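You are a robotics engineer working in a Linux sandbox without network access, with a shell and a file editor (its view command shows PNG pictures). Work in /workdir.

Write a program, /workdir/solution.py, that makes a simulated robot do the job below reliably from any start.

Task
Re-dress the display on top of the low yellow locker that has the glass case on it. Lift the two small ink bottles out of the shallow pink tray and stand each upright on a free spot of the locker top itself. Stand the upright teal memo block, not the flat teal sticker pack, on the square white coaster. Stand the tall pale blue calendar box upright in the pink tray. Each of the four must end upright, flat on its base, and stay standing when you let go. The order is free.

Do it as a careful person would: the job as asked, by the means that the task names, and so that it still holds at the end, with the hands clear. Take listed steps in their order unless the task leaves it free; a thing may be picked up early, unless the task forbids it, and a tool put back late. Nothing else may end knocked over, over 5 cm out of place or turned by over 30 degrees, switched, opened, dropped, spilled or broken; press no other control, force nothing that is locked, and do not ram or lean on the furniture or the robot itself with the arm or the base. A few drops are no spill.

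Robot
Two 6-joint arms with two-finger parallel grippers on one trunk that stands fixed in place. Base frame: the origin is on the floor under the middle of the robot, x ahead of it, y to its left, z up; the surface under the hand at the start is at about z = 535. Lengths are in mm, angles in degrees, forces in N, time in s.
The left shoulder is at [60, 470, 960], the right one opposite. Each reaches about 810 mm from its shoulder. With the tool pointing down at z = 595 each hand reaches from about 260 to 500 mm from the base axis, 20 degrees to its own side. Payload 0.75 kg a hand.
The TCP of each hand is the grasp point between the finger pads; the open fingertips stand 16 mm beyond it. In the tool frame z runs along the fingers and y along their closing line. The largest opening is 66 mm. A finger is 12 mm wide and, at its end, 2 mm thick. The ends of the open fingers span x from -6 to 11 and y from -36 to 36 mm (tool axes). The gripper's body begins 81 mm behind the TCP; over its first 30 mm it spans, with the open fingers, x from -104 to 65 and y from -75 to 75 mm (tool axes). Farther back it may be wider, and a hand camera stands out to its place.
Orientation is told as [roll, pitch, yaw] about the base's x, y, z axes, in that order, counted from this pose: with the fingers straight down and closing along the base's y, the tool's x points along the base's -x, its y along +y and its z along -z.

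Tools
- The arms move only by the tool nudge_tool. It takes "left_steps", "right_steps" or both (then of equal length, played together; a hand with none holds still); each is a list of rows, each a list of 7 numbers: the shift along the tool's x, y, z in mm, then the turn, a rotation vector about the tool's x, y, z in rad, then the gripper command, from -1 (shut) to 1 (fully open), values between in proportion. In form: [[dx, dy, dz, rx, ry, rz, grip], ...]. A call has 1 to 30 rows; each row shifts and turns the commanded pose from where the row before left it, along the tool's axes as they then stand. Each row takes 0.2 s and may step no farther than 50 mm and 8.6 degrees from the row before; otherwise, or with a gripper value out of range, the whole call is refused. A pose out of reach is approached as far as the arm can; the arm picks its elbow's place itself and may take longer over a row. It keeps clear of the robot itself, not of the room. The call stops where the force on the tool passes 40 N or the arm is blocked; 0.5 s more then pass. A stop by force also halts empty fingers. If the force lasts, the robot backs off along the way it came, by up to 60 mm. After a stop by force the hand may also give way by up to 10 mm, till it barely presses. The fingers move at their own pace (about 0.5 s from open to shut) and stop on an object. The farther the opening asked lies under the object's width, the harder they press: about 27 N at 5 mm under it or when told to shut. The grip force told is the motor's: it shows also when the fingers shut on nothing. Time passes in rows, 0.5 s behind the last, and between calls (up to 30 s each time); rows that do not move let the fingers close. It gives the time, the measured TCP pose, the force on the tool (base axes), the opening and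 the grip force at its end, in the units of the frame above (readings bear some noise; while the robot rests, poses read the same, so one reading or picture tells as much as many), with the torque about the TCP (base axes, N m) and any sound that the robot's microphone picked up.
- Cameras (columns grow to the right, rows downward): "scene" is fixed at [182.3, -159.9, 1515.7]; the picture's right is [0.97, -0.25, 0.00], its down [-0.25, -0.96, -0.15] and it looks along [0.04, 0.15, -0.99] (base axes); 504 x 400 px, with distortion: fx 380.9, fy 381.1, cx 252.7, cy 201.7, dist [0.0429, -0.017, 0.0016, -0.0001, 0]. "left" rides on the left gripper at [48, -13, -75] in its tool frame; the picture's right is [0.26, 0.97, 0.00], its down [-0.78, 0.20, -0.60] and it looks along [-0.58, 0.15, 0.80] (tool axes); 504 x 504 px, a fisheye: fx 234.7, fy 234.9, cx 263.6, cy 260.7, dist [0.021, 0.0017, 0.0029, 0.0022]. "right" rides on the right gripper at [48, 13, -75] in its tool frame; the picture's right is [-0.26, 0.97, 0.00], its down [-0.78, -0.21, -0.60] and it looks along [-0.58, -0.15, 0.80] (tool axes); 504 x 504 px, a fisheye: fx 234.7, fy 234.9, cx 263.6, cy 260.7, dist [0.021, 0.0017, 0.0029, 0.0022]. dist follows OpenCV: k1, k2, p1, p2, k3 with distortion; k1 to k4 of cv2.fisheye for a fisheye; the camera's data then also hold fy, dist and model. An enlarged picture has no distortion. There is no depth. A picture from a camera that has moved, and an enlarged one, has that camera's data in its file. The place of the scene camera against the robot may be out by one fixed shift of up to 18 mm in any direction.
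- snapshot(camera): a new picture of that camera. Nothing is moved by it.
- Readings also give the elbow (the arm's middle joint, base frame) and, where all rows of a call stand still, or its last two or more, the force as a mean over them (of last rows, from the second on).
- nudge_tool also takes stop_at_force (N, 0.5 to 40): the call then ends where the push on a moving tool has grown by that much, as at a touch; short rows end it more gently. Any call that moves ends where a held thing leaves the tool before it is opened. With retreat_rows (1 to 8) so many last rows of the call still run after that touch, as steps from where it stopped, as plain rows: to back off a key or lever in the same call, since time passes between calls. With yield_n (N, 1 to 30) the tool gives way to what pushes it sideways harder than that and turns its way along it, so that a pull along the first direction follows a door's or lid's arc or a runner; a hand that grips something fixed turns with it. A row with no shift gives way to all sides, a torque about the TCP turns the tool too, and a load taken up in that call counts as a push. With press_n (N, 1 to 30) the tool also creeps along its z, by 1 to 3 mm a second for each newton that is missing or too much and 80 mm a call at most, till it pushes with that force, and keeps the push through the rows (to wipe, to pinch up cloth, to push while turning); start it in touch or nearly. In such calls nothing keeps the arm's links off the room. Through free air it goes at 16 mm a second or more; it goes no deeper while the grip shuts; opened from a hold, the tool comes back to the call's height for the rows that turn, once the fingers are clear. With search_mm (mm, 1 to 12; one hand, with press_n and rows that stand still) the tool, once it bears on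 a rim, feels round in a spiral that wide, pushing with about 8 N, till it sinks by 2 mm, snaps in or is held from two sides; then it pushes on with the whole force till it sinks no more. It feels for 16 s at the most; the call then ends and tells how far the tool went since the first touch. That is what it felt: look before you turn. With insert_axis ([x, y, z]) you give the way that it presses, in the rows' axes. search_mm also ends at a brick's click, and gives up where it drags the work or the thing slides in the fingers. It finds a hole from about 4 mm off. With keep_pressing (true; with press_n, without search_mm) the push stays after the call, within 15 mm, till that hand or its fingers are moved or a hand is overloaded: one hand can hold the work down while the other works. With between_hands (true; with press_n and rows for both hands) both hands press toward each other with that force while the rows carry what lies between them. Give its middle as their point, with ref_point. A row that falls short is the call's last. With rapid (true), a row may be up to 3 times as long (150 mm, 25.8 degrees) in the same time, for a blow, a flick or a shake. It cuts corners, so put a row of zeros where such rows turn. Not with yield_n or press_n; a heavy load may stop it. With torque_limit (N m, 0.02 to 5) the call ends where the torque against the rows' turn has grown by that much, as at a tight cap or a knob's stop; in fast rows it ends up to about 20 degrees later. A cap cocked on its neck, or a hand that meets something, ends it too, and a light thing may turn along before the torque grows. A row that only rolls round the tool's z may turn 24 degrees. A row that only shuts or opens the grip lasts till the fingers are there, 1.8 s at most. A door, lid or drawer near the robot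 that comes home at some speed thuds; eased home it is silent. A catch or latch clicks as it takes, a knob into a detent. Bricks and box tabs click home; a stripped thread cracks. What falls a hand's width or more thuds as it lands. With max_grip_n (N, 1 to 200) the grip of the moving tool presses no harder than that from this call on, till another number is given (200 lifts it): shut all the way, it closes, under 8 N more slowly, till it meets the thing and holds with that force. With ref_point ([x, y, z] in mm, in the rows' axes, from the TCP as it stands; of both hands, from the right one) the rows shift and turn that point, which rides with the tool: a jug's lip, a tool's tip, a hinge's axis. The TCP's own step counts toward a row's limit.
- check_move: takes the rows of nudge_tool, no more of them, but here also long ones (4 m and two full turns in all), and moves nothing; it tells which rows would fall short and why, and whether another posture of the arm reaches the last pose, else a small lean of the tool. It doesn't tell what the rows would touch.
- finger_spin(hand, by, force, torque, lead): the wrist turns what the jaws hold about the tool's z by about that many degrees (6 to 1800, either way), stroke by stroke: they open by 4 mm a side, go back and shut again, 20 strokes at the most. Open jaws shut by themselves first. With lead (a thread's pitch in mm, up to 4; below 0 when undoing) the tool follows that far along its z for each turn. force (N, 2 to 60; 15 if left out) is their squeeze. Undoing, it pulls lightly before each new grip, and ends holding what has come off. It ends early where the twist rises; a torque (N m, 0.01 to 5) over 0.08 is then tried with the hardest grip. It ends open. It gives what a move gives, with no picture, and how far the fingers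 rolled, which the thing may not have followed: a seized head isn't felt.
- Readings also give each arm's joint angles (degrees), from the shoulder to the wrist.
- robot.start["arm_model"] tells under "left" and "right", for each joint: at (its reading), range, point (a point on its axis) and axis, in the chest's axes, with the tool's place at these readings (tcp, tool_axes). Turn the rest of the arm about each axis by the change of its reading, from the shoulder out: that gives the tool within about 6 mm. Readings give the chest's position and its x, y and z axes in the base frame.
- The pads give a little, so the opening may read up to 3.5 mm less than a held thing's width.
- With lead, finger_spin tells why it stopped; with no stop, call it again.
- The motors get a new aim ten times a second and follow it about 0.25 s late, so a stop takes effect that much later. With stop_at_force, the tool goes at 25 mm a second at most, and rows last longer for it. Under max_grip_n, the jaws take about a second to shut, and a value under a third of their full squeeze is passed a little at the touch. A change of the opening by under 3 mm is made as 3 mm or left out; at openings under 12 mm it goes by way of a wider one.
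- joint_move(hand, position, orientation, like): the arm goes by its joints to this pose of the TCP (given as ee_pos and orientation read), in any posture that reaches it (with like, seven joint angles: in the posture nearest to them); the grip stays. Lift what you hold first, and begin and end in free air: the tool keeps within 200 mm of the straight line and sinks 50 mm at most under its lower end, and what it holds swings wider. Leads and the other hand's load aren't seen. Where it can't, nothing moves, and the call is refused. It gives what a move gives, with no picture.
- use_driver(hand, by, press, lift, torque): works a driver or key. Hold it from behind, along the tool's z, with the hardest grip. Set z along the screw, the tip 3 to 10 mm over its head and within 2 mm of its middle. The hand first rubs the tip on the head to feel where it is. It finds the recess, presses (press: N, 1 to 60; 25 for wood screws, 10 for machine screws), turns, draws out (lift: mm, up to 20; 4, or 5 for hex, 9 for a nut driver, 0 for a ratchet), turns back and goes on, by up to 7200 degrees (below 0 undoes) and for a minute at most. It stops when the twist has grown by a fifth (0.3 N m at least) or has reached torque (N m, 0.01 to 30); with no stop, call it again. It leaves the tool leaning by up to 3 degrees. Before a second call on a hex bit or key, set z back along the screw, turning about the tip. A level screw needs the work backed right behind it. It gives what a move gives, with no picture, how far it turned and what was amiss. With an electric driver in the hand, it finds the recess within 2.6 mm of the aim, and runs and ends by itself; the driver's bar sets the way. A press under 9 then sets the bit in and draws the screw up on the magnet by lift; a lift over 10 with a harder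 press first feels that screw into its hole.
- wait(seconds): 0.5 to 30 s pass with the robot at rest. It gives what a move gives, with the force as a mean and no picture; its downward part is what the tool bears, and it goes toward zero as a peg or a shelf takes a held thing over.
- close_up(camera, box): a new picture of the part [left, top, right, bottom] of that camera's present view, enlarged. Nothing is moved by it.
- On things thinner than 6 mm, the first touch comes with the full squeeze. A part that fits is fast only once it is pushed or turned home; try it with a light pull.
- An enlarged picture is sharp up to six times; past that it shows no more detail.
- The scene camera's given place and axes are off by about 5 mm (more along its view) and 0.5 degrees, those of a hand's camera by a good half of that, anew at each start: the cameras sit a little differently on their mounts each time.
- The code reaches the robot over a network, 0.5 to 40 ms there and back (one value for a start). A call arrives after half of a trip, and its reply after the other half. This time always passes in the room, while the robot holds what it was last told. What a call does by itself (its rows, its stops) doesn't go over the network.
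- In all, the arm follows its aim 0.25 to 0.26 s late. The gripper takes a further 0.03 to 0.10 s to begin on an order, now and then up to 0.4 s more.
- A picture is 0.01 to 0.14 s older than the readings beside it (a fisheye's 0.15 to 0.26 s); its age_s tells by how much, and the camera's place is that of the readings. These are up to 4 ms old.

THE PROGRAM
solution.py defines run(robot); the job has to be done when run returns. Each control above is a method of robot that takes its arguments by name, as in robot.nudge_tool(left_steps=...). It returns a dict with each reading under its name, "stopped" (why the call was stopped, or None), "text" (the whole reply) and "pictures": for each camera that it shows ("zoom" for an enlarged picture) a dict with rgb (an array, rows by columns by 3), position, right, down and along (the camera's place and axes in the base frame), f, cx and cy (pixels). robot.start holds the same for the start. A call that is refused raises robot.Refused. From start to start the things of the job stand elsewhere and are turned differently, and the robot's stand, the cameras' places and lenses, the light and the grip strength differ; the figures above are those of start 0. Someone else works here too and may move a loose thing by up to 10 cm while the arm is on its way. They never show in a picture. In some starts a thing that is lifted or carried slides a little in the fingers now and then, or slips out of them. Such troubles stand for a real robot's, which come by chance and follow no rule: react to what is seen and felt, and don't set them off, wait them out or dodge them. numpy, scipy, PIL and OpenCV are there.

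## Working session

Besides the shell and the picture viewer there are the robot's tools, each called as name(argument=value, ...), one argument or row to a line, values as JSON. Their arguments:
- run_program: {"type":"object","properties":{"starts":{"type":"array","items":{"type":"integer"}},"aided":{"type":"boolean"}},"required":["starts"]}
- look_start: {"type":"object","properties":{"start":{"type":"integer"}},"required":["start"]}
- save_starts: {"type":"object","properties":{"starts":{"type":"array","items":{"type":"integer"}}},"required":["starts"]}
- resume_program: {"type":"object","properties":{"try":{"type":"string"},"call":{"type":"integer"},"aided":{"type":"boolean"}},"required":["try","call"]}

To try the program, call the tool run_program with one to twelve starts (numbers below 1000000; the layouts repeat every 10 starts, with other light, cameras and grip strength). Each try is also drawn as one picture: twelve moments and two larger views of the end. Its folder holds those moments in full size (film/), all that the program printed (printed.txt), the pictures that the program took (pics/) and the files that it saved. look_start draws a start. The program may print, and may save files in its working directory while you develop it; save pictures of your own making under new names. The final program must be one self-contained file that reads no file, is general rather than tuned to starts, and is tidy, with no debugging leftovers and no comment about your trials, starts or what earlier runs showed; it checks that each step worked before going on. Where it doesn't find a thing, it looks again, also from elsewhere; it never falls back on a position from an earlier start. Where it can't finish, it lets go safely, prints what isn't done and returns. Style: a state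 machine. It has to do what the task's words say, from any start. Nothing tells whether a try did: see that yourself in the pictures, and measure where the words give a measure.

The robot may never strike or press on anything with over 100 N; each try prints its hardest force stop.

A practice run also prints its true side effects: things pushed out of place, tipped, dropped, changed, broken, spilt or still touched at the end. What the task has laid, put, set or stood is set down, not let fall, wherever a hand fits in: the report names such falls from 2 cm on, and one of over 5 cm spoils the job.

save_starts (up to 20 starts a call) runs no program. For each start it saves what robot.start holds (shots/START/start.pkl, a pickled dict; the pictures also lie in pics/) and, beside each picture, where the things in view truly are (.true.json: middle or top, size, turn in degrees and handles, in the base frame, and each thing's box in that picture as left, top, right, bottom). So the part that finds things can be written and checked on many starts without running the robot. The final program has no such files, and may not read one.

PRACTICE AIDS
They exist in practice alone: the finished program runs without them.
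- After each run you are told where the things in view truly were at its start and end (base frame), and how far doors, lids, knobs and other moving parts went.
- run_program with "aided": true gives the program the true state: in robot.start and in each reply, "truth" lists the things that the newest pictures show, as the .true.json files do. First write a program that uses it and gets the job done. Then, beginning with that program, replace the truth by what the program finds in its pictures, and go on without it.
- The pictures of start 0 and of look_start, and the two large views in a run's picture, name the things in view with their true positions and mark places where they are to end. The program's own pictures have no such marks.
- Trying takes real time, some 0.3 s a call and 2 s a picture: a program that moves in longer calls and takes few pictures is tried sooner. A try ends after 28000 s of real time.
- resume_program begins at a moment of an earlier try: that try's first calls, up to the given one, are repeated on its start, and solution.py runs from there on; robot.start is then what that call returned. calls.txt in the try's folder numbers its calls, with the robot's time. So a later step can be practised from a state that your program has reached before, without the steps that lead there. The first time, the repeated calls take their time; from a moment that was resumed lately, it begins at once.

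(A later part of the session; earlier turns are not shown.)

```bash
cd /workdir && cat src/d_arm.py src/e_world.py
```

```text
# ---------------------------------------------------------------------- arms

def finger(side):
    profile = ((16, -6, 6, 2.5), (-40, -12, 30, 15), (-58, -15, 33, 17), (-85, -15, 22, 20))
    return Solid(np.array([(x, side * y, z) for z, *span, thick in profile
                           for x in span for y in (0, thick)], float))


FINGERS = {side: finger(side) for side in (-1, 1)}
UPPER_ARM, FOREARM, WRIST = 305.9, 300.0, 200.0
LINK = Solid(block((-40, 330), 100, 120), pitch=400)
OPEN = 66.0
# Joints: waist, rise of the upper arm, bend of the elbow, then roll, pitch and roll of the wrist.
LOWEST = np.array([-150, 9.7, 15, -120, 12, -171]) * DEG
HIGHEST = np.array([150, 150, 150, 120, 120, 171]) * DEG
EASY = np.array([10, 5, 15, 30, 15, 20]) * DEG  # a comfortable distance from those limits
SAG = np.array([0, 0.42, 0.1, 0, 0, 0]) * DEG  # a joint trails its command by SAG +- FRICTION
FRICTION = np.array([0.2, 0.9, 0.4, 0.25, 0.25, 0.25]) * DEG
BEAM = Solid(block((-200, 177), 2000, (-182, -97)), pitch=2000)  # it carries the arms; from the chest
# Balls (x, y, z, radius) on forearm and hand that have to stay off that beam.
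FOREARM_BALLS = np.array([(x, 0, 0, 26) for x in (150, 200, 250, 300)], float)
HAND_BALLS = np.array([(0, 0, -160, 28), (0, 0, -120, 28), (-78, 0, -112, 24), (50, 0, -77, 8),
                       (0, 50, -95, 15), (0, -50, -95, 15)], float)


class Trouble(Exception):
    """A step did not work."""


class Camera:
    """A camera on a carrier whose pose is read with a small error."""

    def __init__(self, name, read, picture):
        self.name, self.read = name, read
        self.mount = inverse(read) @ lens_pose(picture)
        self.error = np.zeros(6)
        self.last_look = read

    @property
    def pose(self):
        return nudged(self.read, self.error)


class Arm(Camera):
    """One arm. All poses that go in or out are true ones; the reading's error is allowed for."""

    def __init__(self, robot, name):
        self.robot, self.name = robot, name
        self.side = 1 if name == "left" else -1
        self.take(robot.start)
        super().__init__(name, self.read, robot.start["pictures"][name])
        self.chest = frame(robot.start["chest position"])
        self.shoulder = self.chest[:3, 3] + (60, 470 * self.side, 0)
        self.grip = 1.0
        self.slack = np.zeros(6)  # where in its friction band each joint is, -1 to 1
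        self.load = None
        self.body = [Solid(block((-24, 28), 150, (-112, -81))),
                     Solid(block(80, 80, (-240, -100)), pitch=20),
                     Solid(block((-104, -30), 46, (-145, -81))),
                     Solid(block((38, 65), sorted((0, -28 * self.side)), (-92, -62)))]

    def take(self, reply):
        self.read = frame(reply[f"{self.name}_ee_pos"])
        turn = Rotation.from_euler("xyz", reply[f"{self.name}_orientation"], degrees=True)
        self.read[:3, :3] = turn.as_matrix() @ TOOL_DOWN[:3, :3]
        self.opening = reply[f"{self.name}_gripper_width"]

    def parts(self, opening=None):
        """The hand's solids with their poses in the tool frame."""
        half = (self.opening if opening is None else opening) / 2
        return ([(solid, frame((0, side * half, 0))) for side, solid in FINGERS.items()]
                + [(solid, np.eye(4)) for solid in self.body])

    def links(self, joints):
        """Frames of upper arm, forearm and tool for these joint angles."""
        waist, rise, bend, roll, pitch, twist = np.moveaxis(joints, -1, 0)
        upper = frame(self.shoulder, vec(0, 0, waist)) @ frame(turn=vec(0, -rise, 0))
        fore = upper @ frame((UPPER_ARM, 0, 0), vec(0, bend, 0))
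        tool = (fore @ frame((FOREARM, 0, 0), vec(roll, 0, 0)) @ frame(turn=vec(0, pitch, 0))
                @ frame(turn=vec(twist, 0, 0)) @ frame((WRIST, 0, 0), (0, 90 * DEG, 0)))
        return upper, fore, tool

    def joints(self, poses):
        """The joint angles that the motors read at these poses."""
        poses = nudged(poses, -self.error)
        x, y, z = np.moveaxis(poses[..., :3, 3] - WRIST * poses[..., :3, 2] - self.shoulder, -1, 0)
        stretch = (x * x + y * y + z * z - UPPER_ARM ** 2 - FOREARM ** 2) / (2 * UPPER_ARM * FOREARM)
        waist, bend = np.arctan2(y, x), np.arccos(np.clip(stretch, -1, 1))
        rise = np.arctan2(z, np.hypot(x, y)) + np.arctan2(FOREARM * np.sin(bend),
                                                          UPPER_ARM + FOREARM * np.cos(bend))
        fore = frame(turn=vec(0, 0, waist)) @ frame(turn=vec(0, bend - rise, 0))
        m = inverse(fore) @ poses @ frame(turn=(0, -90 * DEG, 0))
        return np.stack([waist, rise, bend, np.arctan2(m[..., 1, 0], -m[..., 2, 0]),
                         np.arccos(np.clip(m[..., 0, 0], -1, 1)),
                         np.arctan2(m[..., 0, 1], m[..., 0, 2])], -1)

    def strain(self, poses):
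        """A cost for poses near the joints' limits or the robot's body; BARRED or more beyond."""
        joints = self.joints(poses)
        margin = np.minimum(joints - LOWEST, HIGHEST - joints)
        cost = (6 * ramp(margin, EASY, 0) ** 2 + BARRED * (margin < 0) * (1 - margin)).sum(-1)
        gap = np.min([(BEAM.distance(self.chest, placed(link, balls[:, :3])) - balls[:, 3]).min(-1)
                      for link, balls in zip(self.links(joints)[1:], (FOREARM_BALLS, HAND_BALLS))], 0)
        return cost + closeness(gap - 4, 25)

    def follow(self, poses, **options):
        """Go through the poses, one a row, leading each joint by what friction holds it back."""
        joints = self.joints(np.array([self.pose, *poses]))
        if np.abs(np.diff(joints, axis=0)).max() > 90 * DEG:
            raise Trouble("the wrist cannot turn that way")
        slack = [self.slack]
        for change in np.diff(joints, axis=0):
            slack.append(np.clip(slack[-1] + change / (0.06 * DEG), -1, 1))
        commands = self.links(joints + SAG + FRICTION * np.array(slack))[2]
        rows = []
        for step in difference(np.eye(4), inverse(commands[:-1]) @ commands[1:]):
            count = int(max(np.linalg.norm(step[:3]) / 48, np.linalg.norm(step[3:]) / 0.145)) + 1
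            rows += [np.r_[turned(frame(turn=-step[3:] * k / count), step[:3]), step[3:]] / count
                     for k in range(count)]
        self.slack = slack[-1]
        self.play(rows + [np.zeros(6)] * 2, **options)
        if offset(self.pose, poses[-1]) > 35:
            raise Trouble(f"the {self.name} arm fell short of its goal")

    def line(self, start, end, speed):
        """Poses in a straight line, at most speed mm or 7 degrees apart, with a soft start and end."""
        spin = self.spin(start, end)
        step = 10 * difference(*between(start, end, spin, np.array([0, 0.1])))
        length = max(np.linalg.norm(step[:3]) / speed, np.linalg.norm(step[3:]) / (7 * DEG))
        shares = np.linspace(0, 1, int(1.6 * length) + 3)[1:]
        return between(start, end, spin, shares - 0.095 * np.sin(2 * np.pi * shares))

    def move(self, *goals, speed=35.0, **options):
        corners = [self.pose, *goals]
        self.follow(np.concatenate([self.line(a, b, speed) for a, b in zip(corners, corners[1:])]), **options)

    def reach(self, goal, speed=12.0):
        """Move, and make up for what the soft joints fell short."""
        for _ in range(3):
            if offset(self.pose, goal) < 1.2:
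                break
            self.move(goal, speed=speed)

    def spin(self, start, end):
        """The turn about the vertical from start to end, the way round that the wrist allows."""
        a, b = self.joints(np.array([start, end]))
        expected = (b - a) @ (1, 0, 0, -1, 0, -1)
        m = end[:3, :3] @ start[:3, :3].T
        angle = np.arctan2(m[1, 0] - m[0, 1], m[0, 0] + m[1, 1])
        return expected + (angle - expected + np.pi) % (2 * np.pi) - np.pi

    def set_grip(self, opening, **options):
        self.grip = 2 * opening / OPEN - 1
        self.play([np.zeros(6)] * 4, **options)

    def play(self, rows, **options):
        for first in range(0, len(rows), 30):
            steps = [[*map(float, row), self.grip] for row in rows[first:first + 30]]
            reply = self.robot.nudge_tool(**{f"{self.name}_steps": steps}, **options)
            self.take(reply)
            if reply["stopped"]:
                self.slack = np.zeros(6)
                raise Trouble(f"the {self.name} arm stopped: {reply['stopped']}")


# --------------------------------------------------------------------- world

class Chart:
    """Where the locker top is bare, and where something other than the known things stands."""

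    pitch = 4.0
    cells = vec(*np.meshgrid(np.arange(150, 720, pitch), np.arange(-700, 700, pitch), indexing="ij"), TOP)
    clutter_height = 105.0
    least = 60  # cells; a smaller patch is shade or noise

    def __init__(self):
        self.seen, self.bare = np.zeros((2,) + self.cells.shape[:2])
        self.faced = np.zeros(self.seen.shape, bool)  # in some picture, even if behind a known thing
        self.to_clutter = self.to_doubt = self.to_unknown = np.zeros_like(self.seen)

    def add(self, view, things, inland):
        screens = [(solid, thing.pose, 9) for thing in things
                   for solid in (thing.shown[1:] if thing.furniture else thing.solids)]
        steep = unit(view.eye - self.cells)[..., 2] > 0.6
        seen = (inland > 15) & (view.pixel(self.cells)[..., 0] < 3.5) & steep
        seen[seen] = view.sees(self.cells[seen])
        self.faced |= seen
        seen[seen] = view.sees(self.cells[seen], screens)
        light = np.log(view.sample(cv2.GaussianBlur(view.rgb[..., 1], (0, 0), 0.7), self.cells) + 12)
        lines = seen & (cv2.morphologyEx(light, cv2.MORPH_BLACKHAT, np.ones((9, 9))) > 0.17)
        covered = seen & (view.sample(view.colours["yellow"], self.cells) < 0.3)
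        for patch in patches(covered | lines, 5):  # glass shows only by its frame and its contents
            if (patch & covered).sum() > self.least:
                covered = covered | hull(patch)
        self.seen += seen
        self.bare += seen & ~covered
        clutter = np.zeros_like(seen)
        for patch in patches(self.bare < 0.5 * self.seen, 3):
            clutter |= patch & (patch.sum() > self.least)
        self.to_clutter, self.to_doubt, self.to_unknown = (
            self.pitch * cv2.distanceTransform(free.astype(np.uint8), cv2.DIST_L2, 3)
            for free in (~clutter, ~clutter & (self.seen > 0), self.faced | (inland <= 30)))

    def forget(self, thing):
        """What was taken for clutter round here may have been this thing."""
        near = np.linalg.norm(self.cells - thing.pose[:3, 3], axis=-1) < 150
        near &= self.bare < 0.5 * self.seen
        self.seen[near] = self.bare[near] = self.faced[near] = 0

    def read(self, table, points):
        index = np.rint((points[..., :2] - self.cells[0, 0, :2]) / self.pitch).astype(int)
        return table[tuple(np.moveaxis(np.clip(index, 0, np.array(table.shape) - 1), -1, 0))]

    def crowding(self, points):
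        """A cost for bringing sets of points near the clutter or down where no camera has looked."""
        clutter, unknown = (
            np.maximum(self.read(table, points), points[..., 2] - TOP - self.clutter_height).min(-1)
            for table in (self.to_clutter, self.to_unknown))
        return closeness(clutter - 4, 35) + 6 * ramp(unknown, 20, 0)


SURE = 0.65  # a thing is confirmed when this share of its visible outline matches


class World:
    """Where the things stand and how far each camera is off, with one joint covariance."""

    def __init__(self, robot):
        self.robot = robot
        self.arms = [Arm(robot, name) for name in HANDS]
        picture = robot.start["pictures"]["scene"]
        self.scene = Camera("scene", lens_pose(picture), picture)
        self.things = {thing.name: thing for thing in make_things()}
        self.chart = Chart()
        members = [*self.things.values(), self.scene, *self.arms]
        self.slots = {member: slice(6 * i, 6 * i + 6) for i, member in enumerate(members)}
        self.spread = np.eye(6 * len(members))
        self.doubt(self.scene, 10, 0.6, afresh=True)
        for arm in self.arms:
            self.doubt(arm, 8, (2.5, 2.5, 5), afresh=True)

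    @property
    def known(self):
        return [thing for thing in self.things.values() if thing.known]

    def holder(self, thing):
        return next((arm for arm in self.arms if arm.load is thing), None)

    def doubt(self, member, shift, degrees, afresh=False):
        """Add to the uncertainty of a pose."""
        slot = self.slots[member]
        if afresh:
            self.spread[slot] = self.spread[:, slot] = 0
        sigma = np.r_[np.ones(3) * shift, np.ones(3) * degrees * DEG]
        self.spread[slot, slot] += np.diag(sigma ** 2)

    def put(self, thing, pose):
        """Start over with this pose for the thing."""
        thing.pose, thing.known = pose, True
        if self.holder(thing):
            thing.hold = inverse(self.holder(thing).pose) @ pose
            self.doubt(thing, 3, 3, afresh=True)
        elif thing.furniture:
            self.doubt(thing, (15, 15, 0.5), (0.1, 0.1, 1), afresh=True)
        elif thing.name.endswith("glass"):
            self.doubt(thing, (15, 15, 2), (1, 2, 15), afresh=True)
        else:
            self.doubt(thing, (15, 15, 0.5), (0.3, 0.3, 15), afresh=True)

    def attach(self, arm, thing):
        """The fingers have closed on the thing, which centres and squares it between them."""
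        arm.load = thing
        hold = inverse(arm.pose) @ thing.pose
        axis = hold[:3, np.argmax(np.abs(hold[1, :3]))]
        hold = nudged(hold, np.r_[0, 0, 0, np.cross(axis * np.sign(axis[1]), (0, 1, 0))])
        hold[1, 3] -= placed(hold, thing.solids[0].centre[None])[0, 1]
        self.put(thing, arm.pose @ hold)

    def detach(self, arm):
        """The fingers have let go; the thing is taken to stand where it was held."""
        self.refresh()
        thing, arm.load = arm.load, None
        if thing:
            yaw = np.arctan2(thing.pose[1, 0], thing.pose[0, 0])
            self.put(thing, flat(*thing.pose[:2, 3], self.floor(thing.pose[None, :3, 3])[0], yaw))

    def refresh(self):
        """Let held things ride with their hands."""
        for arm in self.arms:
            if arm.load:
                arm.load.pose = arm.pose @ arm.load.hold

    def shift(self, step):
        for member, slot in self.slots.items():
            if isinstance(member, Camera):
                member.error = member.error + step[slot]
            elif self.holder(member):
                hand = self.holder(member).pose
                member.hold = inverse(hand) @ nudged(hand @ member.hold, step[slot])
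            elif member.known:
                member.pose = nudged(member.pose, step[slot])
        self.refresh()

    def floor(self, points):
        """The height of what a thing would stand on at these points."""
        height = np.full(points.shape[:-1], TOP)
        for base in (self.things["tray"], self.things["coaster"]):
            if base.known:
                probe = vec(points[..., 0], points[..., 1], TOP + 2)
                height[base.solids[0].distance(base.pose, probe) < 0] = TOP + 4
        return height

    def inland(self, points):
        """How far these points lie from the long edges of the locker top."""
        locker = self.things["locker"]
        return LOCKER_DEPTH / 2 - np.abs(placed(inverse(locker.pose), points)[..., 0])

    # --- looking

    def look(self, camera, wanted=(), doubted=None):
        """Take a picture and bring everything up to date; wanted things are sought everywhere."""
        view = View(self.robot.snapshot(camera=camera.name)["pictures"][camera.name])
        known = self.known
        self.digest(camera, view, wanted, doubted)
        for thing in self.known:
            if thing not in known and not thing.furniture:
                self.chart.forget(thing)
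        if self.things["locker"].known:
            self.chart.add(view, self.known, self.inland(Chart.cells))

    def digest(self, camera, view, wanted=(), doubted=None):
        self.refresh()
        if camera in self.arms:
            camera.read[:3, 3] += view.eye - (camera.read @ camera.mount)[:3, 3]
            way = difference(camera.last_look, camera.read) * (1, 1, 1, 200, 200, 25)
            way = min(np.linalg.norm(way), 200)
            self.doubt(camera, 0.4 + 0.04 * way, 0.15 + 0.015 * way)
            camera.last_look = camera.read
        for thing in self.known:
            if self.holder(thing):
                self.doubt(thing, 1.5, 1.5)
            else:
                self.doubt(thing, (0.3, 0.3, 0), (0, 0, 0.3))
        spread, total = self.fit(camera, view)
        for thing in self.things.values():
            missed = thing.known and thing.visible > 0.3 and thing.sighting < SURE and not thing.furniture
            if self.holder(thing) in (None, camera) and (missed or thing is doubted or (thing in wanted and not thing.known)):
                spread, total = self.retry(camera, view, thing, total) or (spread, total)
        self.spread = spread

    def retry(self, camera, view, thing, total):
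        """Seek the thing anew and fit the picture again; undo that unless it then matches better."""
        pose = self.search(view, thing)
        if pose is None:
            return None
        needed = 0.2 if thing.furniture else max(0.5, thing.sighting + 0.03) if thing.known else SURE
        before = [dict(vars(member)) for member in self.slots], self.spread.copy()
        self.shift(-total)
        self.put(thing, pose)
        result = self.fit(camera, view)
        if thing.sighting >= needed:
            return result
        for member, state in zip(self.slots, before[0]):
            vars(member).update(state)
        self.spread = before[1]
        self.aim(camera, view)
        return None

    def aim(self, camera, view):
        """Put the picture where its camera is believed to be, and note what the robot hides."""
        view.pose = camera.pose @ camera.mount
        view.screens = []
        for arm in self.arms:
            grow = 3 if arm is camera else 14
            view.screens += [(solid, arm.pose @ pose, grow) for solid, pose in arm.parts()
                             if solid.distance(arm.pose @ pose, view.eye[None]) > grow + 1]
            view.screens += [(LINK, pose, grow) for pose in arm.links(arm.joints(arm.pose))[:2]]

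    def measure(self, camera, view, reach):
        """Rows of the linear system: how far each visible bit of outline is off, in pixels."""
        self.aim(camera, view)
        rows, gaps, noise = [np.zeros((0, len(self.spread)))], [[]], [[]]
        solids = [(solid, thing) for thing in self.known for solid in thing.shown]
        for thing in self.known:
            thing.visible = thing.sighting = whole = shown = matched = 0
            if self.holder(thing) not in (None, camera):
                continue
            for solid in thing.shown:
                points, outward, rim = solid.outline(thing.pose, view.eye)
                whole += rim.sum()
                screens = [(other, owner.pose, 0.5 if owner is thing else 1.5)
                           for other, owner in solids if other is not solid]
                rim[rim] = view.sees(points[rim] + (0, 0, 2.5), screens)
                behind = points + 200 * unit(points - view.eye)
                for other, pose, grow in screens:
                    if other.colour == solid.colour:
                        rim[rim] = ~other.hides(pose, view.eye, behind[rim], grow)
                if not rim.any():
                    continue
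                points, outward = points[rim], outward[rim]
                gap, found = view.edges(solid.colour, points, outward, reach)
                pixel = view.pixel(points)
                row = np.zeros((len(points), len(self.spread)))
                for member, sign in ((thing, 1), (camera, 0 if self.holder(thing) else -1)):
                    lever = np.cross(points - member.pose[:3, 3], outward)
                    row[:, self.slots[member]] = sign * np.c_[outward, lever] / pixel
                sigma = np.hypot(0.5, solid.roughness / pixel[:, 0])
                shown += len(points)
                matched += (found & (np.abs(gap) < 2 * sigma + 0.3)).sum()
                rows.append(row[found])
                gaps.append(gap[found])
                noise.append(sigma[found])
            thing.visible, thing.sighting = shown / max(whole, 1), matched / max(shown, 1)
        return np.vstack(rows), np.concatenate(gaps), np.concatenate(noise)

    def fit(self, camera, view):
        """Move all poses till the outlines match the picture. Gives the covariance and the change."""
        prior = np.linalg.inv(self.spread)
        total = np.zeros(len(prior))
        for reach in (5, 4, 3, 3) if camera is self.scene else (24, 18, 12, 8, 5, 4, 4):
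            rows, gaps, noise = self.measure(camera, view, reach)
            step = np.zeros(len(prior))
            for _ in range(4):
                misfit = (gaps - rows @ step) / np.maximum(2 * noise, reach / 2 - 1)
                weighted = rows.T / (2 * noise * (1 + misfit ** 2)) ** 2
                information = prior + weighted @ rows
                step = np.linalg.solve(information, weighted @ gaps - prior @ total)
            self.shift(step)
            total += step
        self.measure(camera, view, 4)
        return np.linalg.inv(information), total

    def candidates(self, view, thing, image):
        """Poses in which the thing might be, going by where its colour shows."""
        if thing.furniture:
            x, y = grid(np.arange(340, 560, 5), np.arange(-400, 200, 7))
            return flat(x, y, TOP, 0)
        if self.holder(thing):
            along, down, tilt = grid(np.arange(-20, 21, 2), np.arange(-10, 31, 2), np.arange(-21, 22, 3))
            slides = frame(vec(along, 0, down), vec(0, tilt * DEG, 0))
            return self.holder(thing).pose @ slides @ thing.hold
        x, y = grid(np.arange(150, 700, thing.pitch), np.arange(-600, 600, thing.pitch))
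        spots = vec(x, y, TOP)
        spots = spots[(self.inland(spots) > 10) & (view.pixel(spots)[:, 0] < thing.shown[-1].radius / 7.5)]
        near = self.things["tray"].pose if thing.pose is None and "bottle" in thing.name else thing.pose
        if near is not None:
            spots = spots[np.linalg.norm(spots - near[:3, 3], axis=1) < 200]
        if thing.size:
            spots[:, 2] = self.floor(spots)
        solid, poses = thing.shown[-1], []
        probes = solid.centre + 0.7 * (solid.corners - solid.centre)
        for rest in thing.rests() if thing.handled else [np.eye(4)]:
            period = thing.period if rest[2, 2] > 0.9 else 2 * np.pi
            for yaw in np.arange(0, period - 0.01, 8 * DEG):
                turn = flat(0, 0, 0, yaw) @ rest
                filled = view.sample(image, spots[:, None] + placed(turn, probes)).mean(1)
                best = np.argsort(-filled)[:120]
                poses.append(frame(spots[best[filled[best] > 0.25]]) @ turn)
        return np.concatenate(poses)

    def search(self, view, thing):
        """The pose that explains the picture clearly better than the one believed, if there is one."""
        taken = [(solid, other.pose) for other in self.known for solid in other.shown
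                 if other is not thing and other.sighting >= 0.5 and not other.furniture
                 and (other.size or not thing.size or other.name != "tray")]
        free = 1 - view.mask(taken + [screen[:2] for screen in view.screens])
        colours = {solid.colour: view.colours[solid.colour] * free for solid in thing.shown}
        poses = self.candidates(view, thing, colours[thing.shown[-1].colour])
        if not len(poses):
            return None
        scores = view.likeness(thing, poses, colours)
        best = np.argmax(scores - 0.08 * (poses[:, 2, 2] < 0.5))
        before = view.likeness(thing, thing.pose[None], colours)[0] if thing.known else 0
        thing.score = scores[best]
        return poses[best] if scores[best] > max(0.06 if thing.furniture else 0.35 if thing.known else 0.5, before + 0.05) else None
```

```bash
cd /workdir && cat src/f_plan.py src/g_job.py
```

```text
# ------------------------------------------------------------------ planning

BASES = {"white-capped bottle": "locker", "black-capped bottle": "locker",
         "calendar box": "tray", "memo block": "coaster"}
HOVER = 85.0  # how far behind the grasp the hand stops to look
LIFT = 28.0  # how high things are carried


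def backed(pose, distance):
    """The tool's pose drawn back along its fingers."""
    return pose @ frame((0, 0, -distance))


def gaps(solid, poses, other, pose):
    """The distance of a solid at many poses from another one, where it is under 30 mm."""
    gap = other.distance(pose, placed(poses, solid.centre[None])[:, 0]) - solid.radius
    near = gap < 30
    if near.any():
        gap[near] = np.minimum(other.distance(pose, placed(poses[near], solid.skin)).min(-1),
                               solid.distance(poses[near], placed(pose, other.skin)).min(-1))
    return gap


def cheapest(costs, count):
    order = np.argsort(costs)[:count]
    return order[costs[order] < BARRED]


class Planner:
    """Chooses grasps, places and ways by their cost in reach and clearance."""

    def __init__(self, world):
        self.world = world
        self.tried = []  # tool poses of earlier grasps, not to be repeated if there are others

    def crowding(self, parts, poses, ignore=None):
        """A cost for bringing these parts near anything but the ignored thing."""
        parts = [(solid, poses @ local) for solid, local in parts]
        cost = np.max([self.world.chart.crowding(placed(at, solid.skin)) for solid, at in parts], 0)
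        for thing in self.world.known:
            for other in thing.solids if thing is not ignore else ():
                gap = np.min([gaps(solid, at, other, thing.pose) for solid, at in parts], 0)
                tall = placed(thing.pose, other.corners)[:, 2].max() > TOP + 20
                cost += closeness(gap, 25 if tall else 6)
        return cost

    def access(self, arm, thing, poses):
        """A cost for going in to these poses and out again with the hand open."""
        return np.max([self.crowding(arm.parts(OPEN), at, thing)
                       for at in (poses, backed(poses, 45), backed(poses, HOVER))], 0)

    def grasps(self, arm, thing):
        """Tool poses that hold the thing by two flat sides, with a cost for being awkward."""
        body = thing.solids[0]
        corners = placed(thing.pose, body.corners)
        bottom, top = corners[:, 2].min(), corners[:, 2].max()
        height = top - (20 if top - bottom > 60 else 5)
        poses, costs = [np.zeros((0, 4, 4))], [[]]
        for axis, width in zip(thing.pose[:3, :3].T, np.ptp(body.corners, axis=0)):
            if width > OPEN - 15 or abs(axis[2]) > 0.5:
                continue
            length = np.ptp(corners @ np.cross(axis, (0, 0, 1)))
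            flip, lean, skew, along, higher = grid([0, 180], np.arange(-48, 49, 6), np.arange(-8, 9, 4),
                                                   np.arange(-2, 3) / 10, [0, 4, 8])
            level = flat(*thing.middle[:2], height, np.arctan2(axis[1], axis[0]) + (flip - 90) * DEG)
            poses.append(level @ frame(vec(along * length, 0, higher), vec(0, lean * DEG, 0))
                         @ frame(turn=vec(skew * DEG, 0, 0)) @ TOOL_DOWN)
            costs.append((lean / 20) ** 2 + (skew / 2.2) ** 2 + (12 * along) ** 2 + (higher / 5) ** 2)
        poses, costs = np.concatenate(poses), np.concatenate(costs)
        for pose in self.tried:
            costs = costs + 10 * ramp(offset(pose, poses), 25, 0)
        return poses, costs + 0.002 * offset(arm.pose, poses)

    def room(self, thing, spots):
        """How much bare top the thing would have all round it at these spots."""
        world = self.world
        room = [world.chart.read(world.chart.to_doubt, spots), world.inland(spots) - 15]
        room += [other.solids[0].distance(other.pose, spots + (0, 0, 2))
                 for other in world.known if other is not thing and not other.furniture]
        return np.min(room, 0) - np.hypot(*thing.size[:2]) / 2

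    def spots(self, thing):
        """Free spots on the locker top, with a cost for being far, tight or in the way of later work."""
        world = self.world
        spots = world.chart.cells[::4, ::4].reshape(-1, 3)
        room = self.room(thing, spots)
        home = world.things[BASES[thing.name]]
        near = thing if home.furniture or not home.known else home
        cost = np.linalg.norm(spots - near.pose[:3, 3], axis=1) / 100
        cost += 10 * ramp(room, 50, 12) ** 2 + BARRED * (room < 12)
        for name in ("calendar box", "memo block"):
            other, base = world.things[name], world.things[BASES[name]]
            if other is not thing and other.known and base.known:
                lane = np.linspace(other.pose[:3, 3], base.pose[:3, 3], 12)
                cost += 4 * ramp(np.linalg.norm(spots[:, None] - lane, axis=2).min(1), 120, 50)
        best = cheapest(cost, 90)
        return spots[best], cost[best]

    def goals(self, thing, base):
        """Upright poses for the thing on this base, with their costs."""
        if base.furniture:
            spots, costs = self.spots(thing)
            index, yaw = grid(np.arange(len(spots)), np.arange(0, 360, 30) * DEG)
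            return frame(spots[index], vec(0, 0, yaw)), costs[index]
        yaw = np.arange(0, 360, 180 if base.name == "tray" else 45) * DEG
        return base.pose @ flat(0, 0, 4, yaw), 0.5 * np.abs(np.sin(2 * yaw))

    def pair(self, arm, thing, base, grasps, costs):
        """The cheapest of these grasps together with a goal: (cost, grasp, goal)."""
        goals, goal_costs = self.goals(thing, base)
        i, j = grid(np.arange(len(grasps)), np.arange(len(goals)))
        best = BARRED, None, None
        if not len(i):
            return best
        ends = goals[j] @ inverse(thing.pose) @ grasps[i]
        twist = np.abs(arm.joints(ends)[:, 5] - arm.joints(grasps)[i, 5])
        costs = costs[i] + goal_costs[j] + arm.strain(ends) + 0.4 * twist
        order = cheapest(costs, 3000)
        for batch in (order[k:k + 150] for k in range(0, len(order), 150)):
            if costs[batch[0]] >= best[0]:
                break
            total = costs[batch] + self.access(arm, thing, ends[batch])
            if total.min() < best[0]:
                k = batch[np.argmin(total)]
                best = total.min(), grasps[i[k]], goals[j[k]]
        return best

    def pick(self, thing, base):
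        """The best arm and grasp for taking the thing to this base."""
        plans = []
        for arm in self.world.arms:
            grasps, costs = self.grasps(arm, thing)
            if not len(grasps):
                continue
            costs = costs + np.maximum(arm.strain(grasps), arm.strain(backed(grasps, HOVER)))
            if not thing.upright:
                costs += BARRED * (np.abs(thing.pose[:3, 2] @ grasps[:, :3, 2].T + 0.7) > 0.25)
            best = cheapest(costs, 1200)
            if not len(best):
                continue
            grasps, costs = grasps[best], costs[best] + self.access(arm, thing, grasps[best])
            costs += closeness(np.min([gaps(solid, grasps, own, thing.pose)
                                       for solid in arm.body for own in thing.solids], 0), 15)
            best = cheapest(costs, 8 if base.furniture and thing.upright else 500)
            plans.append((*self.pair(arm, thing, base, grasps[best], costs[best])[:2], arm))
        cost, grasp, arm = min(plans, key=lambda plan: plan[0], default=(BARRED, None, None))
        return cost, arm, grasp

    def risk(self, arm, poses):
        """A cost for passing through these poses with the hand as it is, and with what it holds."""
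        load = [(solid, arm.load.hold) for solid in arm.load.solids] if arm.load else []
        return arm.strain(poses) + self.crowding(arm.parts() + load, poses, arm.load)

    def route(self, arm, goal):
        """Corners of a clear way to the goal: straight if it can be, else round or over things."""
        start = arm.pose
        ends = self.risk(arm, np.array([start, goal]))
        least = ends.max()
        across = np.cross(unit((goal - start)[:3, 3]), (0, 0, 1))
        options = [(lift / 25 + abs(aside) / 40 + 0.3 * (along != 0.5) + (turned_by != along), lift, aside, along, turned_by)
                   for lift in (0, 45, 95, 150, 215) for aside in (0, -45, 45, -90, 90, -140, 140)
                   for along in (0.5, 0.25, 0.75) for turned_by in (along, 0.0, 1.0)]
        best, best_cost = None, least + BARRED / 2
        for cost, lift, aside, along, turned_by in sorted(options):
            if cost + least >= best_cost:
                break
            height = max(start[2, 3], goal[2, 3]) + lift
            first, last = (raised(pose, height - pose[2, 3]) for pose in (start, goal))
            via = between(first, last, arm.spin(first, last), np.array([turned_by]))[0]
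            via[:3, 3] = (first + along * (last - first))[:3, 3] + aside * across
            corners = [start, first] + ([via] if aside or turned_by != along else []) + [last, goal]
            corners = [b for a, b in zip(corners, corners[1:]) if offset(a, b) > 0.01] or [goal]
            way = np.concatenate([arm.line(a, b, 30) for a, b in zip([start] + corners, corners)])
            cost += self.risk(arm, way).max()
            if cost < best_cost:
                best, best_cost = corners, cost
        if best is None or ends[1] >= BARRED:
            raise Trouble(f"there is no clear way for the {arm.name} hand")
        return best


# ------------------------------------------------------------- state machine

ATTEMPTS = 7  # for each thing
TROUBLES = 25  # in all
TRAY_INSIDE = (66.0, 51.0)  # half length and half width


class Job:
    """Each state does one step, checks it, and returns the next state."""

    def __init__(self, robot):
        self.world = World(robot)
        self.planner = Planner(self.world)
        self.things = self.world.things
        self.attempts = dict.fromkeys(BASES, 0)
        self.troubles = self.rounds = 0
        self.setbacks = 0  # troubles since the present thing was taken
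        self.arm = self.thing = self.base = None
        self.grasp = None  # the tool's pose in the thing's frame
        self.goal = None  # the thing's pose in its base's frame

    def run(self):
        state = self.survey
        while state:
            try:
                state = state()
            except (Trouble, self.world.robot.Refused) as trouble:
                print(f"{state.__name__}: {trouble}")
                self.troubles += 1
                state = self.recover if self.troubles < TROUBLES + 5 else None
        for name in self.undone():
            print(f"Not done: the {name} does not stand on the {BASES[name]}.")

    # --- checks

    def stands(self, thing):
        """Whether the thing is upright where it is to end."""
        base = self.things[BASES[thing.name]]
        if not (thing.known and base.known and thing.upright) or self.world.holder(thing):
            return False
        foot = placed(thing.pose, block(*thing.size[:2], 0))
        if base.furniture:
            others = [other for other in self.world.known if other is not thing and not other.furniture]
            return self.world.inland(foot).min() > 5 and all(
                other.solids[0].distance(other.pose, foot + (0, 0, 2)).min() > 0 for other in others)
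        limits = TRAY_INSIDE if base.name == "tray" else (49.0, 49.0)
        return (np.abs(placed(inverse(base.pose), foot)[:, :2]) < np.add(limits, 1)).all()

    def undone(self):
        return [name for name in BASES if not self.stands(self.things[name])]

    def missing(self):
        needed = [*BASES, *BASES.values(), "tall glass", "low glass"]
        return [thing for thing in self.things.values() if thing.name in needed and not thing.known]

    def confirm(self, thing):
        if not thing.in_sight:
            raise Trouble(f"the {thing.name} is not seen where it should be")

    def in_the_way(self, base):
        """Whether a thing that belongs elsewhere is on this base."""
        others = [self.things[name] for name in BASES if BASES[name] != base.name]
        return not base.furniture and any(
            gaps(other.solids[0], other.pose[None], base.solids[0], base.pose)[0] < 0
            if other.known else base.name == "tray" and "bottle" in other.name for other in others)

    # --- moves

    def travel(self, arm, goal):
        self.world.refresh()
        arm.move(*self.planner.route(arm, goal), speed=22 if arm.load else 35)

    def park(self, arm):
        goal = frame((300, 450 * arm.side, 850)) @ TOOL_DOWN
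        if offset(arm.pose, goal) < 40:
            return
        if self.things["locker"].known:
            self.travel(arm, goal)
        else:
            arm.move(raised(arm.pose, max(0, goal[2, 3] - arm.pose[2, 3])), goal)

    def use(self, arm):
        for other in self.world.arms:
            if other is not arm:
                self.park(other)
        self.arm = arm

    def view_from_above(self, spot, turn):
        """Look down at this spot with the nearer hand, from above everything on the locker."""
        arm = min(self.world.arms, key=lambda arm: np.linalg.norm(arm.shoulder - spot))
        self.use(arm)
        self.travel(arm, flat(np.clip(spot[0], 290, 380), spot[1], 790, turn * DEG) @ TOOL_DOWN)
        self.world.look(arm, self.things.values())

    def settle(self, target, watched, tolerance=2.0):
        """Go to target(), which follows what the pictures show, till the hand is there."""
        for _ in range(4):
            self.arm.reach(target())
            self.world.look(self.arm, doubted=watched)
            self.confirm(watched)
            error = offset(self.arm.pose, target())
            if error < tolerance or error > 25:
                break
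        return error < 2 * tolerance

    def above(self, height):
        """The tool's pose that holds the thing this high over its goal."""
        return raised(self.base.pose @ self.goal, height) @ inverse(self.thing.hold)

    def face_base(self, over):
        """Go to this pose, or beside it where the held thing does not hide its base, and look."""
        arm = self.arm
        ahead, aside = unit(over[:3, 0] * (1, 1, 0)), unit(over[:3, 1] * (1, 1, 0)) * arm.side
        shifts = [25 * aside, -45 * ahead, 60 * aside, -60 * aside, 0 * aside]
        poses = frame(shifts[-1:] if self.base.furniture else shifts) @ over
        costs = self.planner.risk(arm, poses) + 3 * np.arange(len(poses))
        for pose in poses[cheapest(costs, 4)]:
            self.travel(arm, pose)
            self.world.look(arm, doubted=None if self.base.furniture else self.base)
            self.confirm(self.thing)
            if self.base.furniture or self.base.in_sight:
                return
        raise Trouble(f"the place on the {self.base.name} cannot be seen")

    # --- states

    def survey(self):
        """Clear the view and find everything, from more places as long as something is missing."""
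        for arm in self.world.arms:
            self.park(arm)
        self.world.look(self.world.scene, self.things.values())
        for turn, y in ((0, -100), (0, 150), (40, -300), (-40, 300), (70, -50), (-70, 50)):
            missing = self.missing()
            if not missing or (abs(turn) > 40 and not {t.name for t in missing} & {*BASES, *BASES.values()}):
                break
            guess = missing[0].pose
            if guess is None and "bottle" in missing[0].name:
                guess = self.things["tray"].pose
            self.view_from_above(vec(340, y, TOP) if guess is None or abs(turn) == 40 else guess[:3, 3], turn)
        return self.choose

    def choose(self):
        """Take on the first thing that can be done now, by way of a free spot if need be."""
        for name in self.undone() if self.troubles < TROUBLES else ():
            thing, home = self.things[name], self.things[BASES[name]]
            if self.attempts[name] >= ATTEMPTS or not (thing.known and home.known) or self.in_the_way(home):
                continue
            for base in dict.fromkeys((home, self.things["locker"])):
                cost, arm, grasp = self.planner.pick(thing, base)
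                if cost < BARRED:
                    self.attempts[name] += 1
                    self.thing, self.base, self.grasp = thing, base, inverse(thing.pose) @ grasp
                    self.use(arm)
                    return self.approach
            print(f"No safe grasp for the {name} as it stands.")
        return self.finish

    def approach(self):
        """Go in by steps, looking each time; plan anew if the thing is no longer where it was."""
        arm, thing = self.arm, self.thing
        planned = thing.pose
        self.planner.tried.append(planned @ self.grasp)
        self.travel(arm, backed(planned @ self.grasp, HOVER + 40))
        self.world.look(arm, doubted=thing)
        self.confirm(thing)
        for distance in (48, 0):
            grasp = (thing.pose @ self.grasp)[None]
            if offset(planned, thing.pose) > 20 or self.planner.access(arm, thing, grasp)[0] >= BARRED:
                return self.choose
            if not self.settle(lambda: backed(thing.pose @ self.grasp, distance), thing, 2.5):
                raise Trouble(f"the fingers could not be set round the {thing.name}")
        return self.take

    def take(self):
        """Close the fingers and feel that they hold the thing."""
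        arm, thing = self.arm, self.thing
        thing.handled = True
        arm.set_grip(0)
        if not thing.fits(arm.opening):
            raise Trouble(f"the fingers closed to {arm.opening} mm, not on the {thing.name}")
        self.world.attach(arm, thing)
        self.setbacks = 0
        return self.lift

    def lift(self):
        """Raise the thing to carrying height and see that it came along."""
        arm, thing = self.arm, self.thing
        self.world.refresh()
        bottom = placed(thing.pose, thing.skin)[:, 2].min()
        arm.reach(raised(arm.pose, max(0, TOP + LIFT - bottom)))
        self.world.look(arm, doubted=thing)
        self.confirm(thing)
        return self.carry

    def carry(self):
        """Bring the thing over its place, and again if that is found to have changed."""
        arm, thing, base = self.arm, self.thing, self.base
        for _ in range(4):
            goal = self.planner.pair(arm, thing, base, arm.pose[None], np.zeros(1))[2]
            if goal is None:
                raise Trouble(f"the {thing.name} cannot be brought to the {base.name} in this grasp")
            self.goal = inverse(base.pose) @ goal
            foreseen = self.planner.access(arm, thing, self.above(0)[None])[0]
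            self.face_base(self.above(LIFT + TOP - goal[2, 3]))
            if self.in_the_way(base):
                raise Trouble(f"the {base.name} is not free")
            if (offset(goal, base.pose @ self.goal) < 15
                    and self.planner.access(arm, thing, self.above(0)[None])[0] < foreseen + 5
                    and (not base.furniture or self.planner.room(thing, goal[None, :3, 3])[0] > 8)):
                return self.set_down
        raise Trouble(f"the place for the {thing.name} keeps changing")

    def set_down(self):
        """Line the thing up, then lower it in small steps till the arm no longer follows."""
        arm, thing = self.arm, self.thing
        arm.move(self.above(LIFT + TOP - (self.base.pose @ self.goal)[2, 3]), speed=12)
        for height in (16, 6):
            if not self.settle(lambda: self.above(height), thing):
                raise Trouble(f"the {thing.name} could not be lined up over the {self.base.name}")
        for _ in range(6):
            before = arm.pose[2, 3]
            height = before - self.above(0)[2, 3]
            arm.move(self.above(height - 4), speed=3)
            if before - arm.pose[2, 3] < 2.7 and height < 5:
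                return self.release
        raise Trouble(f"the {thing.name} did not come to rest on the {self.base.name}")

    def put_down(self):
        """Lower the thing where it is till it rests."""
        arm = self.arm
        for _ in range(60):
            before = arm.pose[2, 3]
            arm.move(raised(arm.pose, -5), speed=4)
            if before - arm.pose[2, 3] < 2:
                break
        return self.release

    def release(self):
        """Open, draw back, and see that the thing stands."""
        arm, thing = self.arm, self.thing
        arm.set_grip(OPEN)
        self.world.detach(arm)
        arm.move(backed(arm.pose, HOVER + 15), speed=14)
        self.world.look(arm, doubted=thing)
        self.confirm(thing)
        return self.choose

    def recover(self):
        """With the thing still in hand, try again or set it aside; else get clear and look anew."""
        arm, thing = self.arm, self.thing
        if arm is None:
            return self.survey
        if arm.load:
            arm.set_grip(0)
            if thing.fits(arm.opening):
                self.setbacks += 1
                if self.setbacks > 1:
                    self.base = self.things["locker"]
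                if self.setbacks <= 4:
                    return self.lift if self.setbacks < 4 else self.put_down
        arm.set_grip(OPEN)
        self.world.detach(arm)
        if arm.pose[2, 3] < 740:
            arm.move(backed(arm.pose, 80), speed=14)
        self.world.look(arm, doubted=thing)
        for sought in (thing, self.base):
            if sought and not sought.furniture and not sought.in_sight:
                sought.known = False
        return self.survey

    def finish(self):
        """With the hands clear, see once more that everything stands; go on if it does not."""
        for arm in self.world.arms:
            self.park(arm)
        self.world.look(self.world.scene, self.things.values())
        self.rounds += 1
        if not self.undone() or self.rounds > 3 or self.troubles >= TROUBLES:
            return None
        for name in self.undone():
            self.things[name].known = False
        return self.survey


def run(robot):
    Job(robot).run()
```

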